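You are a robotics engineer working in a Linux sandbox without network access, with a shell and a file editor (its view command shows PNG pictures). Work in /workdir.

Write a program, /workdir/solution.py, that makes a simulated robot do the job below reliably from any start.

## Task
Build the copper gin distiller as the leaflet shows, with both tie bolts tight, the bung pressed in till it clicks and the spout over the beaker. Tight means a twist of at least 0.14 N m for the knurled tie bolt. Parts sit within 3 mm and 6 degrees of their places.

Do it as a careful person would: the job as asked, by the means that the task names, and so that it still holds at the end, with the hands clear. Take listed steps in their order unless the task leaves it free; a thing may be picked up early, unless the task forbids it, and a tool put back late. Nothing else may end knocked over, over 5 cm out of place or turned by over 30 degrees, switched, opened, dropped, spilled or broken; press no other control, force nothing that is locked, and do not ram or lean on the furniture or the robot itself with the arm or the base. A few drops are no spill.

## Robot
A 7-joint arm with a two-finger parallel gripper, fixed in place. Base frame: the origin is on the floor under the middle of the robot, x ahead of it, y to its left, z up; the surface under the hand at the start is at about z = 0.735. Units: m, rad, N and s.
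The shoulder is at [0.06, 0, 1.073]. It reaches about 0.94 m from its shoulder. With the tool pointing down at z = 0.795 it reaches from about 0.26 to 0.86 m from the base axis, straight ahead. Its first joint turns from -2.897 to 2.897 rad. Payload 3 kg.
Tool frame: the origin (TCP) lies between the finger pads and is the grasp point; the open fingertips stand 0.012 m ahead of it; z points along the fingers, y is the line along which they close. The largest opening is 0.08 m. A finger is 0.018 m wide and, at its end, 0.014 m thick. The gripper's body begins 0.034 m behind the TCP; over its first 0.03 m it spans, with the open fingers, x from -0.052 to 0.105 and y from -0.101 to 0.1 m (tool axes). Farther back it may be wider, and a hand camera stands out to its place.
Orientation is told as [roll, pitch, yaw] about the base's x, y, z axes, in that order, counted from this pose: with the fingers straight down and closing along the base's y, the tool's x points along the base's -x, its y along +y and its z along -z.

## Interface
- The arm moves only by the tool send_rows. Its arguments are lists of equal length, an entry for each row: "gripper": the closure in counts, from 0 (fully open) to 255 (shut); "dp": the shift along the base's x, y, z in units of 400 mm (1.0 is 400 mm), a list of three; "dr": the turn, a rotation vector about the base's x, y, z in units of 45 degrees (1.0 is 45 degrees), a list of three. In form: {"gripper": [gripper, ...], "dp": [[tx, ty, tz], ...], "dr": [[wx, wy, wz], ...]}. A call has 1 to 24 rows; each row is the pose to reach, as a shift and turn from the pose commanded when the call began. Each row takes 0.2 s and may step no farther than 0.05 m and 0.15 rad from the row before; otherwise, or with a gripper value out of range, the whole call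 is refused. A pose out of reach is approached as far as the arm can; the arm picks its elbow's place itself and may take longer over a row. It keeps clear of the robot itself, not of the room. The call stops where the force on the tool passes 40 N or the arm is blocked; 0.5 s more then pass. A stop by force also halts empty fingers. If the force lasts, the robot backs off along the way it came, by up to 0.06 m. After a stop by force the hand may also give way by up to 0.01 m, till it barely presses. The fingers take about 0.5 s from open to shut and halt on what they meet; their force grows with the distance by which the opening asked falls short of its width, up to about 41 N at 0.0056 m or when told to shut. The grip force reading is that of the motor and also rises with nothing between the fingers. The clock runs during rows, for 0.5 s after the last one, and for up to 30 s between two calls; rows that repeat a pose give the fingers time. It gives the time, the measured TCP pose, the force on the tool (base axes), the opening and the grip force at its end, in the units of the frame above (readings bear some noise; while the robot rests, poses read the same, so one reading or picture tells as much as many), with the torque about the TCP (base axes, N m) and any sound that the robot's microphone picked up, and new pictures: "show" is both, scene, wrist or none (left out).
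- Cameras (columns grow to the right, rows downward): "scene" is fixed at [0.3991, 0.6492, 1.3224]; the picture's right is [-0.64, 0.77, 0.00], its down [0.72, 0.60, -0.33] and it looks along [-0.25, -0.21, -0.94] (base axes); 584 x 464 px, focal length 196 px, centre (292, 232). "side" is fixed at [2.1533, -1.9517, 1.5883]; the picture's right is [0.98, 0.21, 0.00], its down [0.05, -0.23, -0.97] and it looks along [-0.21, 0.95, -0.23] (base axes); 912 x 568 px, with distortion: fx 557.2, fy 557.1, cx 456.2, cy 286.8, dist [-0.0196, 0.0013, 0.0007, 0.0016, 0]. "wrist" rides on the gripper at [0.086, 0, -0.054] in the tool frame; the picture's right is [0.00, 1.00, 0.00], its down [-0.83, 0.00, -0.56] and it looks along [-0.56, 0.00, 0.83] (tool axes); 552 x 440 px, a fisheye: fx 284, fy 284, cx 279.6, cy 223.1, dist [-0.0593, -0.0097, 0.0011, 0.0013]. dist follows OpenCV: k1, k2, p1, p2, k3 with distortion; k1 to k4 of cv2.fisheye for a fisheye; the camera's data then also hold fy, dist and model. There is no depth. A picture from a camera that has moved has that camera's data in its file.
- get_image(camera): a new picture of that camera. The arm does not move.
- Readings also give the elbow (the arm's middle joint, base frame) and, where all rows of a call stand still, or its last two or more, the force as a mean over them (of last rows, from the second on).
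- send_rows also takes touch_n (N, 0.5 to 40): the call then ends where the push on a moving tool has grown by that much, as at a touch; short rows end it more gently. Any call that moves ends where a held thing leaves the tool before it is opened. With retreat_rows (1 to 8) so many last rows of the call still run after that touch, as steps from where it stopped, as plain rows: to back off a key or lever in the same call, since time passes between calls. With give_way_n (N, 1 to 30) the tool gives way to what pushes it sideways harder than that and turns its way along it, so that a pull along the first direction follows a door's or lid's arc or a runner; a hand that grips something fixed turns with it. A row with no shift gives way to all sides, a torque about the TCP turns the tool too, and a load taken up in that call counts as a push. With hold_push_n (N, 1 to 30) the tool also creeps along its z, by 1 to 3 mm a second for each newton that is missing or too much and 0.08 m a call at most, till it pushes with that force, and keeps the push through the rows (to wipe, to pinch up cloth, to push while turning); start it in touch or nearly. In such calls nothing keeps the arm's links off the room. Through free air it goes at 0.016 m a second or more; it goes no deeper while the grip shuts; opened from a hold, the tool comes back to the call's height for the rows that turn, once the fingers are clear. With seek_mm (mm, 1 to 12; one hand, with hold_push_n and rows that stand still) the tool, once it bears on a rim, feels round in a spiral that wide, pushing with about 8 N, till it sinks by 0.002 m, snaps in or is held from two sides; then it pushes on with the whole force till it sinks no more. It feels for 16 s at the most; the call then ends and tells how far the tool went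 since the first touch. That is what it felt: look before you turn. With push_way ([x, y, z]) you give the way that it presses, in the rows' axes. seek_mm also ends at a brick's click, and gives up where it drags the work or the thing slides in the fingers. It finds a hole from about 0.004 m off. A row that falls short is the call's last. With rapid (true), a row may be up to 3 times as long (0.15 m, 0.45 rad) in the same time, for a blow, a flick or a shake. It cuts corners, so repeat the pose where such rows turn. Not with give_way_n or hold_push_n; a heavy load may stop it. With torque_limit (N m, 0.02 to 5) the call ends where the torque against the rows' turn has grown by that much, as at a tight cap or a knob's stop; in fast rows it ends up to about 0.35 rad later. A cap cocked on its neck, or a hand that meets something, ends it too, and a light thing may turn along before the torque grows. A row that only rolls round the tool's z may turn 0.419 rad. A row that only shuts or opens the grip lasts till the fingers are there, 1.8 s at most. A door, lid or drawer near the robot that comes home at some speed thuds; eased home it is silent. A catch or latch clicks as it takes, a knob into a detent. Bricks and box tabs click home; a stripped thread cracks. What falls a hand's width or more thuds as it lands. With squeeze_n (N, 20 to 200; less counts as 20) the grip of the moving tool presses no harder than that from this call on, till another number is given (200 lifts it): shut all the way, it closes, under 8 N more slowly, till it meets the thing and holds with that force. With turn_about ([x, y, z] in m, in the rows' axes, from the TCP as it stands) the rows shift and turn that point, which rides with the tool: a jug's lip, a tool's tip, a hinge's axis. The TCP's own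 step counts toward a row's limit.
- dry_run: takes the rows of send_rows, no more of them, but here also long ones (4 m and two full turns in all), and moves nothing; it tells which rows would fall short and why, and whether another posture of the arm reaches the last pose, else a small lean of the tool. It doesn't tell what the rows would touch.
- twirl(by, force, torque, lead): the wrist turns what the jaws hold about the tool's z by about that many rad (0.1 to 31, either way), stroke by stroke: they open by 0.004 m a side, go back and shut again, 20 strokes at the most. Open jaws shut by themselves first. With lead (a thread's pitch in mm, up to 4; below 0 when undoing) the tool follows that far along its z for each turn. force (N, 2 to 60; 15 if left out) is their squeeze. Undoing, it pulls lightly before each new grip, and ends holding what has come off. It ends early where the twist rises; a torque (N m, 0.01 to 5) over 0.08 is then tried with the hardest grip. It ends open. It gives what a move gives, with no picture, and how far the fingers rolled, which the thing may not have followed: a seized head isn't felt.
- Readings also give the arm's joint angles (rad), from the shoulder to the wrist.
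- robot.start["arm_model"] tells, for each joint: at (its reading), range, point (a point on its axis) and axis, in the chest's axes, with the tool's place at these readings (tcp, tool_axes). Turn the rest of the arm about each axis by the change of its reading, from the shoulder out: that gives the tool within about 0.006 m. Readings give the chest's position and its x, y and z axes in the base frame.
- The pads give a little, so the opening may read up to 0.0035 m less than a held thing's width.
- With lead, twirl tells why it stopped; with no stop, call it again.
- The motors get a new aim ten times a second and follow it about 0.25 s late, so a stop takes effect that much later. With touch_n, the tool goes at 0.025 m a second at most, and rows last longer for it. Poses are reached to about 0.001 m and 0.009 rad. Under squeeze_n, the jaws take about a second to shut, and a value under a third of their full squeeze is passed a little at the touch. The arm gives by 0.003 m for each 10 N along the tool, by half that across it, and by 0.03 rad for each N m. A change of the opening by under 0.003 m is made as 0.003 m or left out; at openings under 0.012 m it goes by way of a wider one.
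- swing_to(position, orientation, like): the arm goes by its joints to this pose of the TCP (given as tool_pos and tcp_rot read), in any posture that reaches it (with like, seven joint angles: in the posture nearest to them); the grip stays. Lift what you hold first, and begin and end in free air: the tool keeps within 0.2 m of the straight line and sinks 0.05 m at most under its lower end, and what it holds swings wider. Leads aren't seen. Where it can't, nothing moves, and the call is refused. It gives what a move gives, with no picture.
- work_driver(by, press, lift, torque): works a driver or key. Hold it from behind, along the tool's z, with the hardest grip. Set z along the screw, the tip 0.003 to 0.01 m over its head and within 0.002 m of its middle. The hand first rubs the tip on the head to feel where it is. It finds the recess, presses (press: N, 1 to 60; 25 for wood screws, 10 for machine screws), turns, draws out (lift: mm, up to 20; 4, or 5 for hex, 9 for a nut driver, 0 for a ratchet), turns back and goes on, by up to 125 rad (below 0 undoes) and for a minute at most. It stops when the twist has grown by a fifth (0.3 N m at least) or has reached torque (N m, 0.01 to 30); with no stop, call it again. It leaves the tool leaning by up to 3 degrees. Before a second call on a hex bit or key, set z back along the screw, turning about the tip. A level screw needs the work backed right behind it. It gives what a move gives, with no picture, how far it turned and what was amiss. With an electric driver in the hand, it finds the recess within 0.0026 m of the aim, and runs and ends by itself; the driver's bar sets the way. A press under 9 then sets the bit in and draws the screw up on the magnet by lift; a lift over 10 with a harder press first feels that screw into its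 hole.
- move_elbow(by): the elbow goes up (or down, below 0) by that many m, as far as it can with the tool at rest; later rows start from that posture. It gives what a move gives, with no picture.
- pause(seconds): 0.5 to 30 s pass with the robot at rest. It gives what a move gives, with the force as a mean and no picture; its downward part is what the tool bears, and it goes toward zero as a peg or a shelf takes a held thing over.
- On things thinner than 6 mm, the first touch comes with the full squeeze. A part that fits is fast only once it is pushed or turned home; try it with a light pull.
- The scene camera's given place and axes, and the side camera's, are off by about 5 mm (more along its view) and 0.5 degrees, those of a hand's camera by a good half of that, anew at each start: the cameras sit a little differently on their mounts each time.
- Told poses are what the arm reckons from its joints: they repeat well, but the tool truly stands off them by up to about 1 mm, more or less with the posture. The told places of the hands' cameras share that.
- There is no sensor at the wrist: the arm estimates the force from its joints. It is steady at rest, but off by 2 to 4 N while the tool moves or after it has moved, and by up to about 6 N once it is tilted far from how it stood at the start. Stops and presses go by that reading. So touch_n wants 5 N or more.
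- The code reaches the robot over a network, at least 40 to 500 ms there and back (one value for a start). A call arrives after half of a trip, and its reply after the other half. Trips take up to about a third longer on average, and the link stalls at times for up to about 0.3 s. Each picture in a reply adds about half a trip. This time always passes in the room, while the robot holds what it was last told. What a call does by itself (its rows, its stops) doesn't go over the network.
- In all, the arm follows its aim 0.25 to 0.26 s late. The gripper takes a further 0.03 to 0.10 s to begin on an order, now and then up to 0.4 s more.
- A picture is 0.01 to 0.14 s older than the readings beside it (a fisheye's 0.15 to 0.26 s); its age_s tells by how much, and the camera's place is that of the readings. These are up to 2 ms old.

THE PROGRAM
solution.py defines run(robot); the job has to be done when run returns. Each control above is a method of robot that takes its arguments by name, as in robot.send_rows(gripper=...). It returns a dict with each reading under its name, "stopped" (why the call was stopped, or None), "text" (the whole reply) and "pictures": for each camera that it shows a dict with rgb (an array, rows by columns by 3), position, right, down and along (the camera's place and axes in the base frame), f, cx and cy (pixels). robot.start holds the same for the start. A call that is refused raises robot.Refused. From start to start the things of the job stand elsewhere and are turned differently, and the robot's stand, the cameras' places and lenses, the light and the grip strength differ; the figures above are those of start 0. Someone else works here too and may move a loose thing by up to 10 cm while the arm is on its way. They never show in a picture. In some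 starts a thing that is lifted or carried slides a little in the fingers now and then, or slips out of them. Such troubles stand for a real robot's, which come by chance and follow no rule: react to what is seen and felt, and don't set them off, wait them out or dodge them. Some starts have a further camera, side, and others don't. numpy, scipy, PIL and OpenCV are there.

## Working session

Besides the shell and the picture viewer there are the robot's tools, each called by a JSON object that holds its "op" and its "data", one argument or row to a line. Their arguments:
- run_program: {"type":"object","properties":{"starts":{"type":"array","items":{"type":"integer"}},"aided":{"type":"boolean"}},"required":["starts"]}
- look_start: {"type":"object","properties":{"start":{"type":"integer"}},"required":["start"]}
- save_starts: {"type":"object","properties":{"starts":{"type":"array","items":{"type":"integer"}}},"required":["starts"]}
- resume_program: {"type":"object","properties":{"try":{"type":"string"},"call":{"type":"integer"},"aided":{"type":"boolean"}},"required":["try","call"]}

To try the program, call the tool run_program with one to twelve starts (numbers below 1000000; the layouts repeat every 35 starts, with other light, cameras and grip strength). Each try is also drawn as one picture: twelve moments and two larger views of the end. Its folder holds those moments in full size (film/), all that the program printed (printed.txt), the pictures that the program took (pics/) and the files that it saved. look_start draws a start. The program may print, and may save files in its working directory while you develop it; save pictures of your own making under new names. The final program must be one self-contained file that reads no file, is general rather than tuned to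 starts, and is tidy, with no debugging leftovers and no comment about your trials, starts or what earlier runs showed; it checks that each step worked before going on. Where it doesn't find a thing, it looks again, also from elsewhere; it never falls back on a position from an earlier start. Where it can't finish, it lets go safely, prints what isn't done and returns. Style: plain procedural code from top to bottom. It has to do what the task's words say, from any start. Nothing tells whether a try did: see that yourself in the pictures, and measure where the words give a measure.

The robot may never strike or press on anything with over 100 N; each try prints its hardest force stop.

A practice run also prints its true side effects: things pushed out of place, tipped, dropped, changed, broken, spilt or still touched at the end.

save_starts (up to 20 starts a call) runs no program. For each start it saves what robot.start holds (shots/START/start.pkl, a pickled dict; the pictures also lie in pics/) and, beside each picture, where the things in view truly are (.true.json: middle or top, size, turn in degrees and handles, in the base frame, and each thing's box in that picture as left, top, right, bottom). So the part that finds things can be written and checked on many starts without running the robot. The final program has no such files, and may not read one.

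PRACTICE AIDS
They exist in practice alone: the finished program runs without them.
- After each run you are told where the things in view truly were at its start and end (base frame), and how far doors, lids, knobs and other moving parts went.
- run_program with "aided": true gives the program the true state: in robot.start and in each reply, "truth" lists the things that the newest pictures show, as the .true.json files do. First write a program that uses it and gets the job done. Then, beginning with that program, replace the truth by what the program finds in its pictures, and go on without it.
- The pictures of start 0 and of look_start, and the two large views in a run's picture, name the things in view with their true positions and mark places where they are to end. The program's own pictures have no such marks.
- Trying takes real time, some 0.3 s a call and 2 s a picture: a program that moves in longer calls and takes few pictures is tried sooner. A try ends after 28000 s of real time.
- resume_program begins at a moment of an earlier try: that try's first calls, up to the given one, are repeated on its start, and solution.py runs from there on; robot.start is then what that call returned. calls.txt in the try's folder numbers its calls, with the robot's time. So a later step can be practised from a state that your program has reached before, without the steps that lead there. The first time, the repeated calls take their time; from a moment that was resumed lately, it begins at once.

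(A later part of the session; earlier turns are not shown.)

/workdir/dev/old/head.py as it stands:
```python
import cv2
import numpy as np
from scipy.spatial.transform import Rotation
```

View /workdir/dev/m1.png

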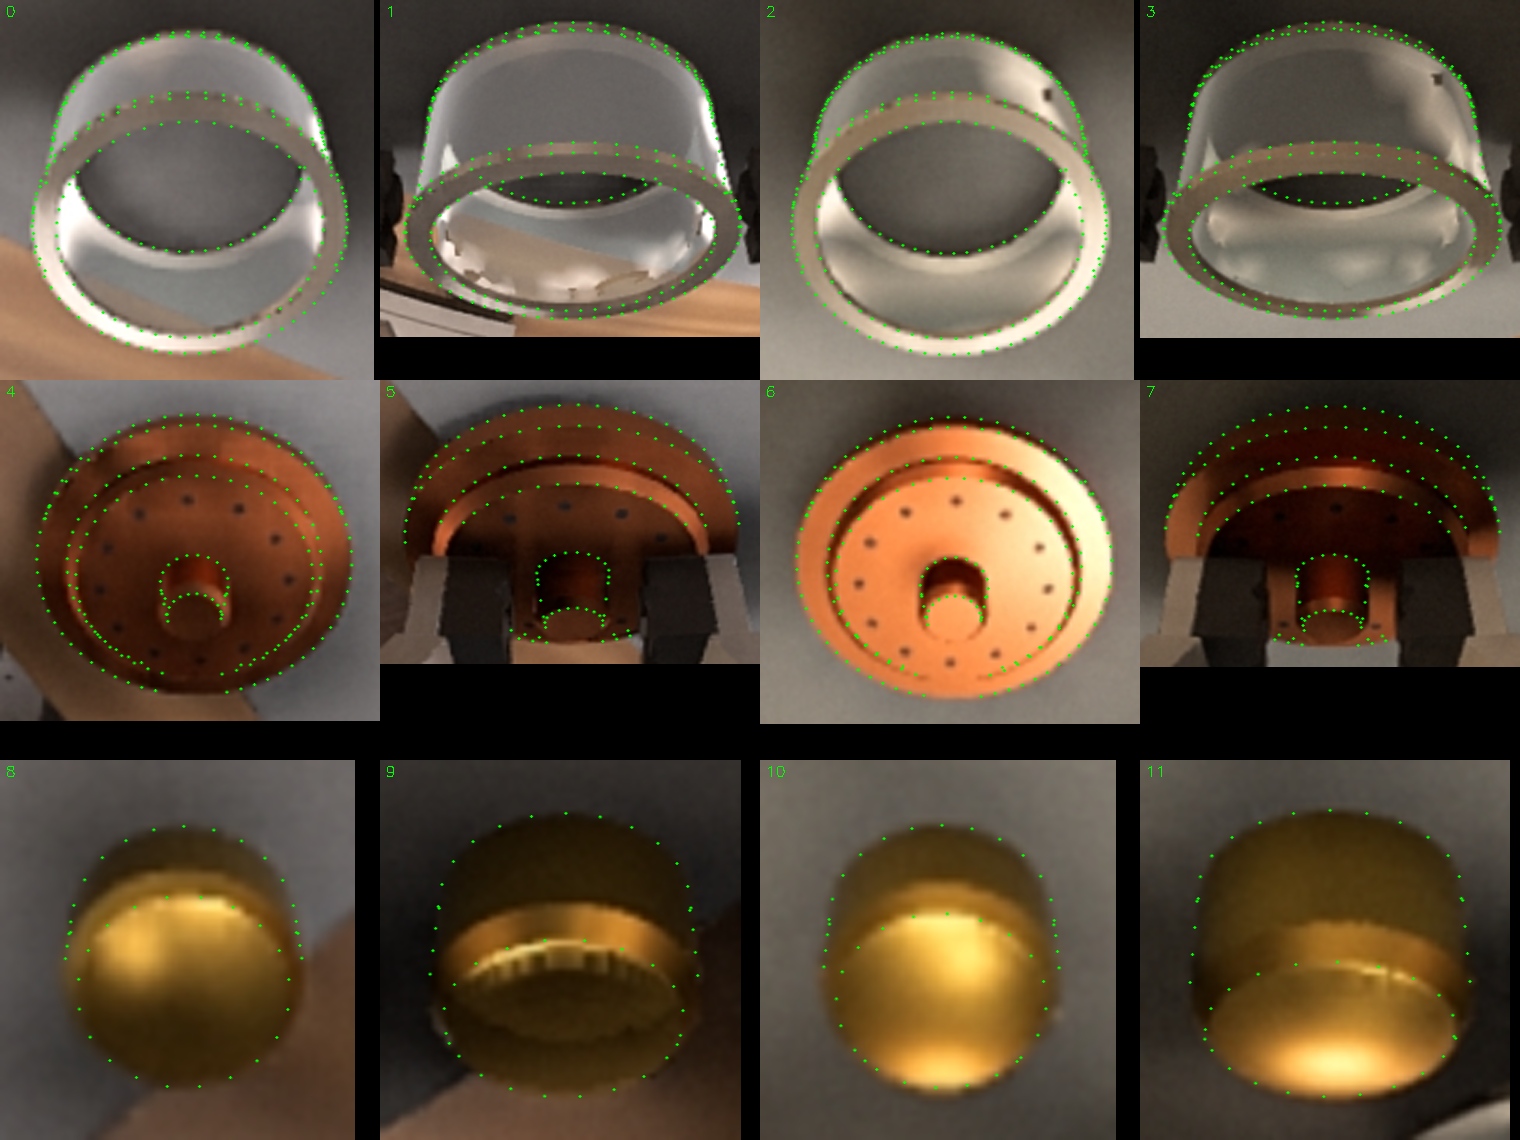

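```bash
cd /workdir/dev && ls && wc -l *.py && cat build.py head.py v1_shapes.py v2_kit.py
```

```text
a.txt
b.txt
build.py
cal.pkl
cal_0.pkl
cal_1.pkl
cal_10.pkl
cal_11.pkl
cal_2.pkl
cal_3.pkl
cal_4.pkl
cal_5.pkl
cal_6.pkl
cal_7.pkl
cal_8.pkl
cal_9.pkl
cam.py
cand_0.pkl
cand_1.pkl
cand_10.pkl
cand_11.pkl
cand_2.pkl
cand_3.pkl
cand_4.pkl
cand_5.pkl
cand_6.pkl
cand_7.pkl
cand_8.pkl
cand_9.pkl
col.pkl
data.py
dbg.py
devtools.py
ed.py
env.py
ex1.py
ex2.py
ex3.py
ex4.py
fix4.pkl
head.py
l0.png
l1.png
l2.png
lay.py
lf.py
lg.sh
lib0.py
lib1.py
m1.png
m1_arm.py
m2.png
m2_plan.py
m3.png
m3_look.py
m4_job.py
m_base.py
m_cal.py
m_col.py
m_parts.py
m_rods.py
meas.py
mont.py
old
refine.py
t_base.py
t_cal.py
t_grip.py
t_search.py
tmp.py
v1_shapes.py
v2_kit.py
v3_vision.py
v4_find.py
     5 build.py
    35 cam.py
    17 data.py
    53 dbg.py
    34 devtools.py
    19 ed.py
     5 env.py
    14 ex1.py
    29 ex2.py
    33 ex3.py
    39 ex4.py
     5 head.py
    28 lay.py
    19 lf.py
    34 lib0.py
    37 lib1.py
   100 m1_arm.py
   170 m2_plan.py
   148 m3_look.py
   154 m4_job.py
     6 m_base.py
    14 m_cal.py
    35 m_col.py
    29 m_parts.py
    43 m_rods.py
    50 meas.py
    14 mont.py
    56 refine.py
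    12 t_base.py
    15 t_cal.py
    17 t_grip.py
    24 t_search.py
     9 tmp.py
   147 v1_shapes.py
    42 v2_kit.py
   220 v3_vision.py
   144 v4_find.py
  1855 total
import sys
MODS=['head.py','v1_shapes.py','v2_kit.py','v3_vision.py','v4_find.py','m1_arm.py','m2_plan.py','m3_look.py','m4_job.py']
text=''
for m in MODS+sys.argv[1:]: text+=('\n\n' if text else '')+open(m).read().strip('\n')+'\n'
open('../solution.py','w').write(text); compile(text,'s','exec'); print(len(text.splitlines()),'lines')
import cv2
import numpy as np
from scipy.spatial import cKDTree
from scipy.spatial.transform import Rotation


# ---------------------------------------------------------------- geometry

UP = np.array([0.0, 0.0, 1.0])
DOWNWARD = np.diag([-1.0, 1.0, -1.0])


def unit(v):
    v = np.asarray(v, float)
    return v / (np.linalg.norm(v, axis=-1, keepdims=True) + 1e-12)


def ramp(x, low, high):
    return np.clip((x - low) / (high - low), 0, 1)


def wrap(angle):
    return (angle + np.pi) % (2 * np.pi) - np.pi


def turn(rotvec):
    return Rotation.from_rotvec(rotvec).as_matrix()


def turn_z(angle):
    return turn(np.multiply.outer(angle, UP))


def turn_between(a, b):
    axis = np.cross(unit(a), unit(b))
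    if np.linalg.norm(axis) < 1e-9:
        axis = 1e-9 * np.cross(a, [1.0, 0.3, 0.2])
    return turn(unit(axis) * angle_between(a, b))


def angle_between(a, b):
    return np.arccos(np.clip((unit(a) * unit(b)).sum(-1), -1, 1))


def pose(position=(0, 0, 0), rotation=np.eye(3)):
    """One 4 x 4 pose, or an array of them."""
    T = np.zeros(np.broadcast_shapes(np.shape(position)[:-1], np.shape(rotation)[:-2]) + (4, 4))
    T[..., :3, :3], T[..., :3, 3], T[..., 3, 3] = rotation, position, 1
    return T


def inverse(T):
    return np.linalg.inv(T)


def carry(T, points):
    return np.asarray(points, float) @ T[:3, :3].T + T[:3, 3]


def shifted(T, shift):
    return pose(T[..., :3, 3] + shift, T[..., :3, :3])


def heading(T):
    return float(np.arctan2(T[1, 0], T[0, 0]))


def lattice(*axes):
    return np.stack(np.meshgrid(*axes, indexing='ij'), -1).reshape(-1, len(axes))


def spread(rows, count):
    """So many rows, taken evenly from an array."""
    return rows[(np.arange(count) * 0.618034 % 1 * len(rows)).astype(int)]


# ---------------------------------------------------------------- the kit (sizes in mm)

COPPER, BRASS, RED, WHITE, PALE, DULL, ANY = range(7)


def make_shape(bodies=(), rods=(), sheets=(), clear=False):
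    """A shape, in metres, from turned bodies (x, y, profile of (radius, height, colour)), rods (from, to, radius,
    colour) and sheets (corner, two sides, colour): its sharp rims, its round flanks, its skin and what it fills."""
    rims, flanks, lines, skin, solids, starts = [], [], [], [], [], []
    for x, y, profile in bodies:
        starts.append(len(skin))
        rz = np.array([p[:2] for p in profile], float)
        low = rz[:, 1].min()
        grid = np.zeros((int((rz[:, 1].max() - low) * 4) + 3, int(rz[:, 0].max() * 4) + 3), np.uint8)
        cv2.fillPoly(grid, [np.round((rz - [0, low]) * 4).astype(np.int32) + [0, 1]], 1)
        solids.append((x, y, low, cv2.erode(grid, np.ones((5, 5), np.uint8)) > 0))
        for i, (r, z, colour) in enumerate(profile):
            dr, dz = rz[(i + 1) % len(rz)] - rz[i]
            before, after = unit(rz[i] - rz[i - 1]), unit([dr, dz])
            bend = np.arctan2(before[0] * after[1] - before[1] * after[0], before @ after)
            if r > 0 and (abs(bend) > 0.55 or colour != profile[i - 1][2]):
                for a in np.linspace(0, 2 * np.pi, max(20, int(2.2 * r)), endpoint=False):
                    rims.append((x + r * np.cos(a), y + r * np.sin(a), z, -np.sin(a), np.cos(a), 0, 1 if bend > 0 else 0.4))
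            count = max(1, round(np.hypot(dr, dz) / 3))
            for s in (np.arange(count) + 0.5) / count:
                radius = r + s * dr
                if dz > 0:
                    flanks.append((x, y, radius, z + s * dz, dr / dz))
                for a in np.linspace(0, 2 * np.pi, int(1.5 * radius), endpoint=False) + 7 * s:
                    skin.append((x + radius * np.cos(a), y + radius * np.sin(a), z + s * dz,
                                 after[1] * np.cos(a), after[1] * np.sin(a), -after[0], colour))
    for a, b, radius, colour in rods:
        starts.append(len(skin))
        a, b = np.array(a, float), np.array(b, float)
        count = max(1, round(np.linalg.norm(b - a) / (3 if radius else 5)))
        side = unit(np.cross(b - a, [0.5, 0.6, 0.7]))
        normals = turn(np.outer(np.arange(6) * np.pi / 3, unit(b - a))) @ side
        for s in (np.arange(count) + 0.5) / count:
            lines.append((*(a + s * (b - a)), *unit(b - a), radius))
            skin += [(*(a + s * (b - a) + radius * n), *n, colour) for n in normals[:6 if radius else 1]]
    for corner, u, v, colour in sheets:
        starts.append(len(skin))
        shares = lattice(*[np.linspace(0, 1, int(np.linalg.norm(side) / 12) + 2) for side in (u, v)])
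        skin += [(*p, *unit(np.cross(u, v)), colour) for p in corner + shares @ [u, v]]
    metric = [0.001] * 3 + [1] * 4
    rims, skin = np.reshape(rims, (-1, 7)) * metric, np.array(skin) * metric
    hull = np.vstack([skin[:, :3], rims[:, :3]])
    return dict(rims=rims, skin=skin, hull=hull, middle=(hull.min(0) + hull.max(0)) / 2, sketches={},
                pieces=[spread(piece, 150) for piece in np.split(skin[:, :3], starts[1:])],
                flanks=np.reshape(flanks, (-1, 5)) * [0.001, 0.001, 0.001, 0.001, 1],
                lines=np.reshape(lines, (-1, 7)) * [0.001, 0.001, 0.001, 1, 1, 1, 0.001], solids=solids, clear=clear, bodies=bodies)


def turned(colour, *points, at=(0, 0)):
    return *at, [(*p, colour)[:3] for p in points]


def tube(at, outer, bore, low, high, colour=BRASS):
    return turned(colour, (bore, low), (outer, low), (outer, high), (bore, high), at=at)


def bent(points, radius, colour):
    return [(a, b, radius, colour) for a, b in zip(points, points[1:])]


def frame(x0, x1, y0, y1, z):
    return bent([(x0, y0, z), (x1, y0, z), (x1, y1, z), (x0, y1, z), (x0, y0, z)], 0, ANY)


def crate(width, depth, height, colour):
    x, y = width / 2, depth / 2
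    walls = [((-x, -y, 0), (width, 0, 0)), ((x, -y, 0), (0, depth, 0)), ((-x, y, 0), (0, -depth, 0))]
    return make_shape(rods=frame(-x, x, -y, y, height), sheets=[(*wall, (0, 0, height), colour) for wall in walls]
                      + [((-x, -y, height), (width, 0, 0), (0, depth, 0), ANY)])


NUTS, WELL, PORT, POST, RING = [(0, -46), (0, 46)], (-39.8, -26.9), (-39.8, 26.9), (125, 0), (125, -52)
SHAPES = dict(
    base=make_shape(
        [turned(COPPER, (0, 12), (60.5, 12), (65.4, 20.5), (65, 66.3), (58.1, 76.8), (24, 77.5, DULL), (0, 77.5)),
         tube((0, 0), 29, 24.4, 77.5, 88), tube(WELL, 7, 4, 77.5, 102), tube(PORT, 11.5, 7.3, 77.5, 91.5),
         tube(RING, 25.2, 22.4, 12, 18), *[tube(nut, 8, 3.9, 77.5, 89.5) for nut in NUTS],
         turned(BRASS, (0, 12), (19.8, 12), (19.8, 13.6), (8.5, 20), (8.5, 80), (16.2, 86), (17, 110.5), (12.6, 110.2),
                (12.6, 89.2), (0, 89.2), at=POST)], frame(-75, 175, -80, 80, 12)),
    plate=make_shape([turned(COPPER, (0, 0), (22.5, 0), (22.5, 4), (29, 4), (29, 9), (23, 9), (21.6, 13.3), (5.9, 13.3),
                             (4.7, 23.6), (0, 23.6))]),
    cap=make_shape([turned(BRASS, (6.5, 0), (11, 0), (11, 11.5), (9.5, 14), (0, 15.5), (0, 11), (6.5, 11))]),
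    glass=make_shape([turned(WHITE, (23.8, 0), (27.5, 0), (27.5, 1.6), (26.4, 1.6, ANY), (26.4, 26.4), (27.5, 26.4), (27.5, 28),
                             (23.8, 28, ANY))]),
    chamber=make_shape([turned(COPPER, (0, 0), (22.5, 0), (22.5, 4), (29, 4), (29, 40), (24.5, 40), (24.5, 8), (0, 8))]),
    basket=make_shape([turned(DULL, (0, 0), (22, 0), (22, 26), (19.8, 26), (19.8, 20), (0, 20))]),
    head=make_shape([turned(COPPER, (0, 0), (22.5, 0), (22.5, 4), (29, 4), (29, 10), (23.5, 10), (22.5, 17), (18, 25),
                            (10.3, 31, BRASS), (10.3, 44, BRASS), (6.7, 44, BRASS), (6.7, 31), (0, 31)),
                     *[tube(nut, 10.5, 4, 4, 10, COPPER) for nut in NUTS]]),
    condenser=make_shape(
        [turned(COPPER, (0, 0, BRASS), (11.6, 0, BRASS), (11.6, 22), (19, 28), (19, 135, BRASS), (19, 140), (19, 150.8),
                (10.3, 159.5, BRASS), (10.3, 174, BRASS), (7, 174, BRASS), (7, 159.5), (0, 159.5))],
        bent([(0, -19, 41.5), (0, -47, 35.8), (0, -53, 27), (0, -53.5, 4)], 3.3, COPPER)
        + [((0, 19, z), (0, 34, z), 2.8, BRASS) for z in (67, 125.5)]),
    thermometer=make_shape([turned(ANY, (0, 0), (2.5, 0), (2.5, 25), (15, 26.5), (15, 35.5), (14, 36.5, PALE), (0, 36.5))]),
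    beaker=make_shape([turned(DULL, (0, 0), (21, 0), (21, 55), (19, 55), (19, 3), (0, 3))], clear=True),
    bung=make_shape([turned(RED, (0, 0), (5, 0), (6.4, 3), (6.4, 12), (11.4, 12), (11.4, 24), (10, 25.5), (0, 25.5))]),
    bolt=make_shape([turned(ANY, (0, 0), (2.5, 0), (2.5, 152, BRASS), (11, 152, BRASS), (11, 166, BRASS), (9.7, 167.5, BRASS), (0, 167.5))]),
    pipe=make_shape(rods=bent([(-62.5, 0, 0), (-62.5, 0, 34), (-60.2, 0, 42.7), (-53.8, 0, 49.2), (-45, 0, 51.5), (45, 0, 51.5),
                               (53.8, 0, 49.2), (60.2, 0, 42.7), (62.5, 0, 34), (62.5, 0, 0)], 5.9, COPPER)),
    holders=make_shape([tube((-60, -165), 15, 7, 0, 13.5, ANY), tube((320, -200), 10.5, 4, 0, 25, ANY),
                        tube((435, -40), 20, 12.5, 0, 21, ANY), *[tube((x, -125), 14, 7, 0, 14, ANY) for x in (242.5, 367.5)],
                        *[tube((x, 50), 11, 4, 0, 50, ANY) for x in (400, 460)],
                        *[turned(ANY, (0, 0), (16, 0), (16, 7), (0, 7), at=(-145, y)) for y in (35, -55, -145)]]),
    leaflet=make_shape(rods=bent([(-205, 0, 0), (205, 0, 0), (205, 148, 256), (-205, 148, 256), (-205, 0, 0)], 0, ANY),
                       sheets=[((-205, 0, 0), (410, 0, 0), (0, 148, 256), WHITE)]),
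    bin=crate(228, 300, 100, DULL),
    box=crate(157, 149, 76, ANY))
TABLE, MAT, MAT_HEIGHT = 0.735, (-0.388, 0.488, -0.245, 0.082), 0.009
PADS, PAD_RADIUS, PAD_HEIGHT = [(-0.145, 0.035), (-0.145, -0.055), (-0.145, -0.145)], 0.016, 0.007
HOLDERS = dict(bolt=[(0.4, 0.05, 0), (0.46, 0.05, 0)], pipe=[(0.305, -0.125, 0)])
ROUND = ('plate', 'cap', 'glass', 'chamber', 'basket', 'thermometer', 'beaker', 'bung', 'bolt')
```

```bash
cd /workdir/dev && cat v3_vision.py v4_find.py
```

```text
# ---------------------------------------------------------------- pictures

MOUNT = pose([0.0863, 0.0002, -0.0545], np.array([[0, 1, 0], [-0.827, 0, -0.5622], [-0.5622, 0, 0.827]]).T)
STATE = dict(lens=np.eye(4), balance=np.ones(3))


def to_pixels(view, c):
    """Pixels of points that are given in the camera's own axes."""
    radial = np.hypot(c[..., 0], c[..., 1]) + 1e-9
    angle = np.arctan2(radial, c[..., 2])
    k, a2 = view['dist'], angle * angle
    scale = angle * (1 + a2 * (k[0] + a2 * (k[1] + a2 * (k[2] + a2 * k[3])))) / radial
    return np.stack([view['cx'] + view['f'] * scale * c[..., 0], view['cy'] + view['fy'] * scale * c[..., 1]], -1)


def camera(view):
    return view['told'] @ STATE['lens']


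def project(view, points):
    return to_pixels(view, carry(inverse(camera(view)), points))


def paint(mask, pixels, value, margin):
    corners = cv2.convexHull(np.round(pixels).astype(np.int32))
    cv2.fillConvexPoly(mask, corners, value)
    cv2.polylines(mask, [corners], True, value, 2 * margin)


def make_view(picture, gap):
    """A wrist picture with its edges, its materials and a mask: 2 for the room, 1 for the fingers, 0 for the rest."""
    axes = Rotation.from_matrix(np.array([picture['right'], picture['down'], picture['along']]).T).as_matrix()
    view = {key: picture[key] for key in ('f', 'fy', 'cx', 'cy', 'dist')}
    rgb = cv2.GaussianBlur(np.asarray(picture['rgb'], np.float32), (0, 0), 0.6)
    gx, gy = cv2.Sobel(rgb, -1, 1, 0) / 8, cv2.Sobel(rgb, -1, 0, 1) / 8
    doubled = np.stack([(gx * gx - gy * gy).sum(-1), 2 * (gx * gy).sum(-1)], -1)
    size = np.linalg.norm(doubled, axis=-1) + 1e-6
    contrast = np.sqrt(size) / (rgb.mean(-1) + 25)
    crisp = np.maximum(0, contrast - 0.6 * cv2.GaussianBlur(contrast, (0, 0), 2.5) - 0.004)
    view.update(told=pose(picture['position'], axes), gap=gap, rgb=rgb, blurred={},
                edges=doubled * (crisp / (crisp + 0.015) / size)[..., None])
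    mask = np.zeros(rgb.shape[:2], np.uint8)
    cv2.circle(mask[:-5, :-5], (round(view['cx']), round(view['cy'])), round(0.93 * view['f']), 2, -1)
    mask[:5], mask[:, :5] = 0, 0
    from_tool = inverse(MOUNT @ STATE['lens'])
    brink = to_pixels(view, np.array([[-1, y, 0.28] for y in np.linspace(-2, 2, 25)]) @ from_tool[:3, :3].T)
    cv2.fillPoly(mask, [np.vstack([brink, brink[::-1] + [0, 400]]).astype(np.int32)], 0)
    fingers = np.full_like(mask, 2)
    for side in (-1, 1):
        for y0, y1, z0, z1 in ((0, 0.0155, -0.009, 0.012), (0.008, 0.023, -0.02, -0.008), (0.009, 0.028, -0.04, -0.02)):
            corners = lattice([-0.0105, 0.0105], side * (gap / 2 + np.array([y0, y1])), [z0, z1])
            paint(fingers, to_pixels(view, carry(from_tool, corners)), 1, 2)
    view.update(mask=np.minimum(mask, fingers), known=np.full(mask.shape, 9, np.float32))
    sort_colours(view)
    return view


def sort_colours(view):
    hue, saturation, value = cv2.split(cv2.cvtColor((view['rgb'] * STATE['balance']).astype(np.float32), cv2.COLOR_RGB2HSV))
    hue = (hue + 90) % 360 - 90
    vivid = ramp(saturation + 0.0009 * (value - 150), 0.48, 0.6) * ramp(value, 12, 30)
    glare = 0.6 * ramp(view['rgb'].max(-1), 225, 248)
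    bright = np.maximum(ramp(value / (cv2.blur(value, (41, 41)) + 1), 1.0, 1.25), ramp(value, 170, 220))
    grey = ramp(saturation, 0.3, 0.15)
    view['colours'] = np.stack([np.maximum(vivid * ramp(hue, 6, 11) * ramp(hue, 34, 27), glare),
                                np.maximum(vivid * ramp(hue, 27, 35) * ramp(hue, 75, 60), glare),
                                vivid * ramp(hue, -25, -12) * ramp(hue, 12, 7),
                                bright * grey, (0.7 + 0.3 * bright) * grey, 1 - vivid, np.ones_like(hue)], -1).astype(np.float16)


def pixel_index(view, c):
    """For points in the camera's axes: the flat index of each one's pixel, and the mask value that it needs to be seen."""
    rows, columns = view['mask'].shape
    uv = np.rint(to_pixels(view, c)).astype(np.int32)
    index = np.clip(uv[..., 1], 0, rows - 1) * columns + np.clip(uv[..., 0], 0, columns - 1)
    return index * (c[..., 2] > 0), 1 + (np.abs(c[..., 0]) > view['gap'] / 2 + 0.0005)


def in_sight(view, points):
    index, need = pixel_index(view, carry(inverse(camera(view)), points))
    return view['mask'].ravel()[index] >= need


def sample(image, uv):
    return cv2.remap(image, uv.astype(np.float32), None, cv2.INTER_LINEAR)


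def hidden(shape, points, eye):
    """Which points the shape hides from the eye; both are given in the shape's axes."""
    steps = np.cumsum(1.0 + 0.2 * np.arange(32))
    way = (1000 * points[:, None] + unit(eye - points)[:, None] * steps[:, None]).astype(np.float32)
    out = np.zeros(len(points), bool)
    for x, y, low, grid in shape['solids']:
        r = (np.hypot(way[..., 0] - x, way[..., 1] - y) * 4).astype(int)
        z = ((way[..., 2] - low) * 4 + 1).astype(int)
        out |= grid[np.clip(z, 0, len(grid) - 1), np.minimum(r, grid.shape[1] - 1)].any(1)
    return out


def outline(shape, eye):
    """The edges that a shape shows to an eye, as rows of point, direction and weight."""
    parts, line = [shape['rims']], shape['lines']
    x, y, r, z, slope = shape['flanks'].T
    cosine = (r + slope * (eye[2] - z)) / (np.hypot(eye[0] - x, eye[1] - y) + 1e-9)
    across = unit(np.cross(line[:, 3:6], eye - line[:, :3])) * line[:, 6:]
    for side in (-1, 1):
        a = np.arctan2(eye[1] - y, eye[0] - x) + side * np.arccos(np.clip(cosine, -1, 1))
        along = unit(np.stack([slope * np.cos(a), slope * np.sin(a), np.ones_like(a)], -1))
        parts.append(np.c_[x + r * np.cos(a), y + r * np.sin(a), z, along, np.ones_like(a)][np.abs(cosine) < 0.95])
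        parts.append(np.c_[line[:, :3] + side * across, line[:, 3:6], np.where(line[:, 6] > 0, 1, 0.5)])
    edge = np.vstack(parts)
    edge[:, 6] *= np.linalg.norm(np.cross(edge[:, 3:6], unit(eye - edge[:, :3])), axis=1)
    return edge if shape['clear'] else edge[~hidden(shape, edge[:, :3], eye)]


def sketch(shape, key):
    """A few edge and skin points of a shape as seen from a rounded direction and distance."""
    if key not in shape['sketches']:
        *way, far = np.unravel_index(key, (13, 13, 13, 16))
        eye = shape['middle'] + unit(np.array(way) - 6) * 0.05 * 1.5 ** far
        skin = shape['skin'][(unit(eye - shape['skin'][:, :3]) * shape['skin'][:, 3:6]).sum(1) > 0.3]
        skin = spread(skin[skin[:, 6] != ANY] if (skin[:, 6] != ANY).any() else shape['skin'], 90)
        skin = skin[np.argsort(hidden(shape, skin[:, :3], eye), kind='stable')[:24]]
        shape['sketches'][key] = np.vstack([skin, spread(outline(shape, eye), 232)]).astype(np.float32)
    return shape['sketches'][key]


def edge_field(view, blur):
    if blur not in view['blurred']:
        field = cv2.GaussianBlur(view['edges'], (0, 0), blur) * np.float32(1 + 0.45 * blur)
        field /= np.maximum(1, np.linalg.norm(field, axis=-1, keepdims=True))
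        view['blurred'][blur] = field.reshape(-1, 2)
    return view['blurred'][blur]


def rate(kind, poses, views, slack=0.002, points=48, tint=0.85):
    """How well each pose of a part matches the views, 0 to 1, by its edges (within the slack) and its colours."""
    shape = SHAPES[kind]
    sums = np.zeros((5, len(poses)))
    for view in views:
        local = (inverse(camera(view)) @ poses)[:, :3].astype(np.float32)
        centre = local[:, :, :3] @ shape['middle'] + local[:, :, 3]
        distance = np.linalg.norm(centre, axis=1)
        some = np.flatnonzero((centre[:, 2] > 0.55 * distance) & (distance < 0.5 + 3 * np.ptp(shape['hull'][:, 0])))
        if not len(some):
            continue
        blur = float(np.clip(1.5 ** np.round(np.log(slack * view['f'] / distance[some].min()) / np.log(1.5)), 0.45, 8))
        for part in np.array_split(some, len(some) // 2000 + 1):
            R, far = local[part, :, :3], distance[part]
            way = np.rint(-6 * (centre[part, None] @ R)[:, 0] / far[:, None]).astype(int) + 6
            keys, which = np.unique(np.ravel_multi_index((*way.T, np.rint(np.log(far / 0.05) / 0.405).astype(int)),
                                                         (13, 13, 13, 16), mode='clip'), return_inverse=True)
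            rows = np.array([sketch(shape, key)[:24 + points] for key in keys])[which]
            c = rows[..., :3] @ R.transpose(0, 2, 1) + local[part, None, :, 3]
            index, need = pixel_index(view, c)
            seen = (view['mask'].ravel()[index] >= need) * (0.3 / far[:, None]) ** 1.5
            free = view['known'].ravel()[index] > c[..., 2]
            seen *= 0.4 + 0.6 * free
            colour = view['colours'].reshape(-1, ANY + 1)[index[:, :24], rows[:, :24, 6].astype(int)] * free[:, :24]
            c, along = c[:, 24:], rows[:, 24:, 3:6] @ R.transpose(0, 2, 1)
            shrink = along[..., 2] / (far[:, None].astype(np.float32) + c[..., 2])
            tx, ty = along[..., 0] - shrink * c[..., 0], along[..., 1] - shrink * c[..., 1]
            field = edge_field(view, blur)[index[:, 24:]] * free[:, 24:, None]
            edge = (field[..., 0] * (ty * ty - tx * tx) - 2 * field[..., 1] * tx * ty) / (tx * tx + ty * ty + 1e-9)
            weight = seen[:, 24:] * rows[:, 24:, 6]
            sums[:4, part] += [(weight * edge).mean(1), weight.mean(1), (seen[:, :24] * colour).mean(1), seen[:, :24].mean(1)]
    return np.maximum(0, sums[0] / (sums[1] + 0.25)) * (1 - tint + tint * sums[2] / (sums[3] + 0.05))


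def edge_misses(kind, T, view, reach, screens=()):
    """For the outline of a part at pose T: its points, how far the picture's edges lie beside them (pixels),
    how that changes as a point shifts, and weights. Screens are things that may hide it."""
    shape, eye = SHAPES[kind], camera(view)[:3, 3]
    edge = outline(shape, carry(inverse(T), eye))
    points = carry(T, edge[:, :3])
    keep = in_sight(view, points)
    for other, place in screens:
        keep &= ~hidden(SHAPES[other], carry(inverse(place), points), carry(inverse(place), eye))
    points, edge = points[keep], edge[keep]
    if not len(points):
        return points, np.zeros(0), points, np.zeros(0)
    uv = project(view, points)
    rates = np.stack([(project(view, points + 1e-5 * axis) - uv) / 1e-5 for axis in np.eye(3)], -1)
    tangent = unit((rates @ (edge[:, 3:6] @ T[:3, :3].T)[..., None])[..., 0])
    normal = tangent[:, ::-1] * [1, -1]
    steps = np.arange(-reach - 1.5, reach + 1.51, 0.5)
    across = uv[:, None] + normal[:, None] * steps[:, None]
    colours = sum(sample(view['rgb'], across + k * tangent[:, None]) for k in (-1.2, 0, 1.2)) / 3
    rise, steps = np.linalg.norm(colours[:, 4:] - colours[:, :-4], axis=-1), steps[2:-2]
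    contrast = rise / (colours[:, 2:-2].mean(-1) + 25)
    peak = (rise[:, 1:-1] >= rise[:, :-2]) & (rise[:, 1:-1] > rise[:, 2:])
    merit = peak * np.sqrt(contrast[:, 1:-1]) * np.exp(-0.5 * (steps[1:-1] / (0.7 * reach)) ** 2)
    k, n = merit.argmax(1) + 1, np.arange(len(uv))
    a, b, c = rise[n, k - 1], rise[n, k], rise[n, k + 1]
    miss = steps[k] + 0.25 * np.clip((a - c) / np.minimum(a - 2 * b + c, -1e-6), -1, 1)
    weight = edge[:, 6] * (merit.max(1) > 0) * ramp(contrast[n, k], 0.03, 0.2) / (1 + (miss / (0.35 * reach)) ** 2) ** 2
    return points, miss, (normal[:, None] @ rates)[:, 0], weight


def fit(kind, T, views, freedom=(0.005, 0.005, 0.003, 0.2, 0.2, 0.2), reaches=(4, 3, 3, 2, 2, 2), screens=(), lens=False):
    """The pose near T whose outline lies best on the views' edges. Freedom is how far it may shift and turn
    (six sizes, or a matrix with such moves as its columns). With lens, the camera's seat on the hand is fitted too."""
    moves = np.diag(freedom) if np.ndim(freedom) == 1 else np.asarray(freedom)
    seat = np.array([0.004] * 3 + [0.006] * 3) * lens
    total = np.zeros(moves.shape[1] + 6)
    for reach in reaches:
        H, g, centre = np.eye(len(total)), -total, carry(T, SHAPES[kind]['middle'])
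        for view in views:
            points, miss, rates, weight = edge_misses(kind, T, view, reach, screens)
            eye = camera(view)
            J = np.hstack([np.hstack([rates, np.cross(points - centre, rates)]) @ moves,
                           -seat * np.hstack([rates @ eye[:3, :3], np.cross(points - eye[:3, 3], rates) @ eye[:3, :3]])])
            H, g = H + 0.4 * (J.T * weight) @ J, g + 0.4 * (J.T * weight) @ miss
        step = np.linalg.solve(H, g)
        total, change = total + step, moves @ step[:-6]
        T = pose(centre + change[:3], turn(change[3:])) @ shifted(T, -centre)
        STATE['lens'] = STATE['lens'] @ pose(seat[:3] * step[-6:-3], turn(seat[3:] * step[-3:]))
    return T


# ---------------------------------------------------------------- finding things

THINGS = []


def ground(points):
    """The height of the table, the mat or its pads under points."""
    x, y, _ = np.moveaxis(carry(inverse(STATE['mat']), points), -1, 0)
    level = np.where((x > MAT[0]) & (x < MAT[1]) & (y > MAT[2]) & (y < MAT[3]), 0.0, -MAT_HEIGHT)
    for px, py in PADS:
        level[np.hypot(x - px, y - py) < PAD_RADIUS] = PAD_HEIGHT
    return STATE['mat'][2, 3] + level


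def resting(kind, spots, rotations):
    """Poses of a part in each rotation, with its middle over each spot and its lowest point as high as the spot."""
    shape = SHAPES[kind]
    shifts = -rotations @ shape['middle']
    shifts[:, 2] = -(rotations[:, 2] @ shape['hull'].T).min(1)
    return pose(spots[:, None] + shifts, rotations).reshape(-1, 4, 4)


def middle(kind, T):
    return T[..., :3, :3] @ SHAPES[kind]['middle'] + T[..., :3, 3]


def peaks(kind, poses, scores, count, apart=0.015):
    """The best few poses that lie apart from each other."""
    places, scores, best = middle(kind, poses)[:, :2], scores.copy(), []
    while len(best) < count and scores.max() > 0.01:
        best.append(poses[scores.argmax()])
        scores[np.linalg.norm(places - places[scores.argmax()], axis=1) < apart] = 0
    return best


def judge(kind, T, views, tint=0.85):
    return float(rate(kind, T[None], views, 0.0005, 232, tint)[0])


def cover(view, things):
    """Note how far off the view shows known things, so that a search skips what is not well in front of them."""
    view['known'][:] = 9
    pieces = [carry(inverse(camera(view)) @ thing['T'], piece) for thing in things for piece in SHAPES[thing['kind']]['pieces']]
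    pieces = [c[c[:, 2] > 0.3 * np.linalg.norm(c, axis=1)] for c in pieces]
    for distance, c in sorted([(c[:, 2].min(), c) for c in pieces if len(c)], key=lambda entry: -entry[0]):
        paint(view['known'], to_pixels(view, c), float(distance) - 0.04, 2)


def find_base(views, level):
    """The still's base, from pictures taken high over the table, and how well it matches."""
    spots = lattice(np.arange(-0.3, 0.95, 0.008), np.arange(-0.9, 0.9, 0.008), [level])
    spots = spots[np.abs(np.hypot(spots[:, 0], spots[:, 1]) - 0.6) < 0.32]
    found = []
    for T in peaks('base', pose(spots), rate('base', pose(spots), views, 0.005), 4, 0.05):
        near = T[:3, 3] + lattice(*[np.arange(-0.012, 0.013, 0.004)] * 2, [0])
        poses = pose(near[:, None], turn_z(np.radians(np.arange(0, 360, 5)))).reshape(-1, 4, 4)
        T = fit('base', poses[rate('base', poses, views, 0.003, 120).argmax()], views, (0.01, 0.01, 0.005, 0, 0, 0.1))
        found.append((judge('base', T, views), T))
    return max(found, key=lambda entry: entry[0], default=(0, None))


def calibrate(T, views):
    """Fit the base and the camera's true seat on the hand to close pictures from all round."""
    rows, offsets = [np.diag([0.02] * 3 + [0.1] * 3)], [np.zeros(6)]
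    for view in views:
        steps = lattice(*[np.arange(-0.012, 0.0121, 0.0015)] * 2, [-0.006, 0, 0.006]) @ camera(view)[:3, :3].T
        seen = shifted(T, steps)[rate('base', shifted(T, steps), [view], 0.001, 200).argmax()]
        seen = fit('base', seen, [view], (0.005, 0.005, 0.005, 0, 0, 0.05))
        rows.append(np.hstack([np.eye(3), -camera(view)[:3, :3]]))
        offsets.append(seen[:3, 3] - T[:3, 3])
    change = np.linalg.lstsq(np.vstack(rows), np.concatenate(offsets), rcond=None)[0]
    STATE['lens'] = STATE['lens'] @ pose(change[3:])
    return fit('base', shifted(T, change[:3]), views, (0.01, 0.01, 0.01, 0, 0, 0.05), (4, 4, 3, 3, 2, 2, 2, 2), lens=True)


def balance_white(views):
    spots = carry(STATE['mat'], lattice(np.linspace(*MAT[:2], 40), np.linspace(MAT[2], -0.09, 10), [0]))
    grey = np.median(np.vstack([sample(view['rgb'], project(view, spots)[None])[0][in_sight(view, spots)] for view in views]), 0)
    STATE['balance'] = grey.mean() / grey
    for view in views:
        sort_colours(view)


def find_scenery(kind, views, angles):
    """Something large that stands on the table round the mat, or None."""
    B = STATE['mat']
    spots = lattice(np.arange(-0.75, 0.7, 0.01), np.arange(-0.3, 0.45, 0.01), [-MAT_HEIGHT])
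    spots = spots[(spots[:, 0] < MAT[0]) | (spots[:, 0] > MAT[1]) | (spots[:, 1] > MAT[3])]
    poses = B @ pose(spots[:, None], turn_z(np.array(angles))).reshape(-1, 4, 4)
    found = [fit(kind, T, views, (0.01, 0.01, 0, 0, 0, 0.1), (8, 6, 4, 3, 2))
             for T in peaks(kind, poses, rate(kind, poses, views, 0.006), 4)]
    return max([(judge(kind, T, views), T) for T in found], key=lambda entry: entry[0], default=(0, None))


def tilts(*angles):
    """No tilt, and tilts by each angle (degrees) toward all sides."""
    ways = [turn_z(np.arange(count) * 2 * np.pi / count)[:, :, 0] for count in [max(6, angle // 2) for angle in angles]]
    return turn(np.vstack([np.zeros(3)] + [np.radians(angle) * way for angle, way in zip(angles, ways)]))


def freedom_of(kind, T, shift=0.005, tilt=0.15):
    """The moves that a fit may make: round parts are not turned about their axis, and a standing bolt pivots in its tube."""
    moves = np.zeros((6, 6))
    moves[:3, :3], moves[3:, 3:] = shift * np.eye(3), tilt * T[:3, :3] * [1, 1, kind not in ROUND]
    if kind == 'bolt' and T[2, 2] > 0.99:
        moves = moves * [0.1, 0.1, 0.3, 0.15, 0.15, 0]
        moves[:3, 3:] = np.cross(moves[3:, 3:].T, 0.06 * T[:3, 2]).T
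    return moves


def nearest(views, point):
    return sorted([view for view in views if in_sight(view, point[None])[0]],
                  key=lambda view: np.linalg.norm(camera(view)[:3, 3] - point))[:5]


def home_in(kind, T, views, span=0.008):
    """The best match of a part near a rough pose, and its score."""
    centre = middle(kind, T)
    views = nearest(views, centre)
    steps = np.arange(-span, span + 1e-6, 0.002)
    if kind not in ROUND:
        spins = T[:3, :3] @ turn_z(np.radians(np.arange(0, 360, 8)))
        axis = pose(T[:3, 3] + lattice(steps[::2], steps[::2], [0])[:, None], spins).reshape(-1, 4, 4)
        T = axis[rate(kind, axis, views, 0.002, 160).argmax()]
        centre = middle(kind, T)
    spots = lattice(centre[0] + steps[::2], centre[1] + steps[::2], STATE['mat'][2, 3] + np.array([-MAT_HEIGHT, 0, PAD_HEIGHT]))
    poses = resting(kind, spots, tilts(*(2, 4) if np.ptp(SHAPES[kind]['hull'][:, 2]) > 0.1 else (12, 24)) @ T[:3, :3])
    scores = rate(kind, poses, views)
    poses = shifted(poses[np.argsort(-scores)[:12], None], lattice(*[[-0.0015, 0, 0.0015]] * 3)).reshape(-1, 4, 4)
    T = poses[rate(kind, poses, views, 0.001, 120).argmax()]
    T = fit(kind, T, views, freedom_of(kind, T), (3, 2, 2, 2))
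    return judge(kind, T, views), T


def search(kind, views, rotations, count):
    """The likeliest places of a part anywhere on the table, best first, as (score, pose)."""
    step = 0.003 if np.ptp(SHAPES[kind]['hull'][:, 0]) < 0.035 else 0.005
    spots = carry(STATE['mat'], lattice(np.arange(-0.49, 0.57, step), np.arange(-0.285, 0.2, step), [0]))
    spots[:, 2] = ground(spots)
    poses = resting(kind, spots, rotations)
    rough = peaks(kind, poses, rate(kind, poses, views, 0.0025, 36), count)
    return sorted([home_in(kind, T, views) for T in rough], key=lambda entry: -entry[0])
```

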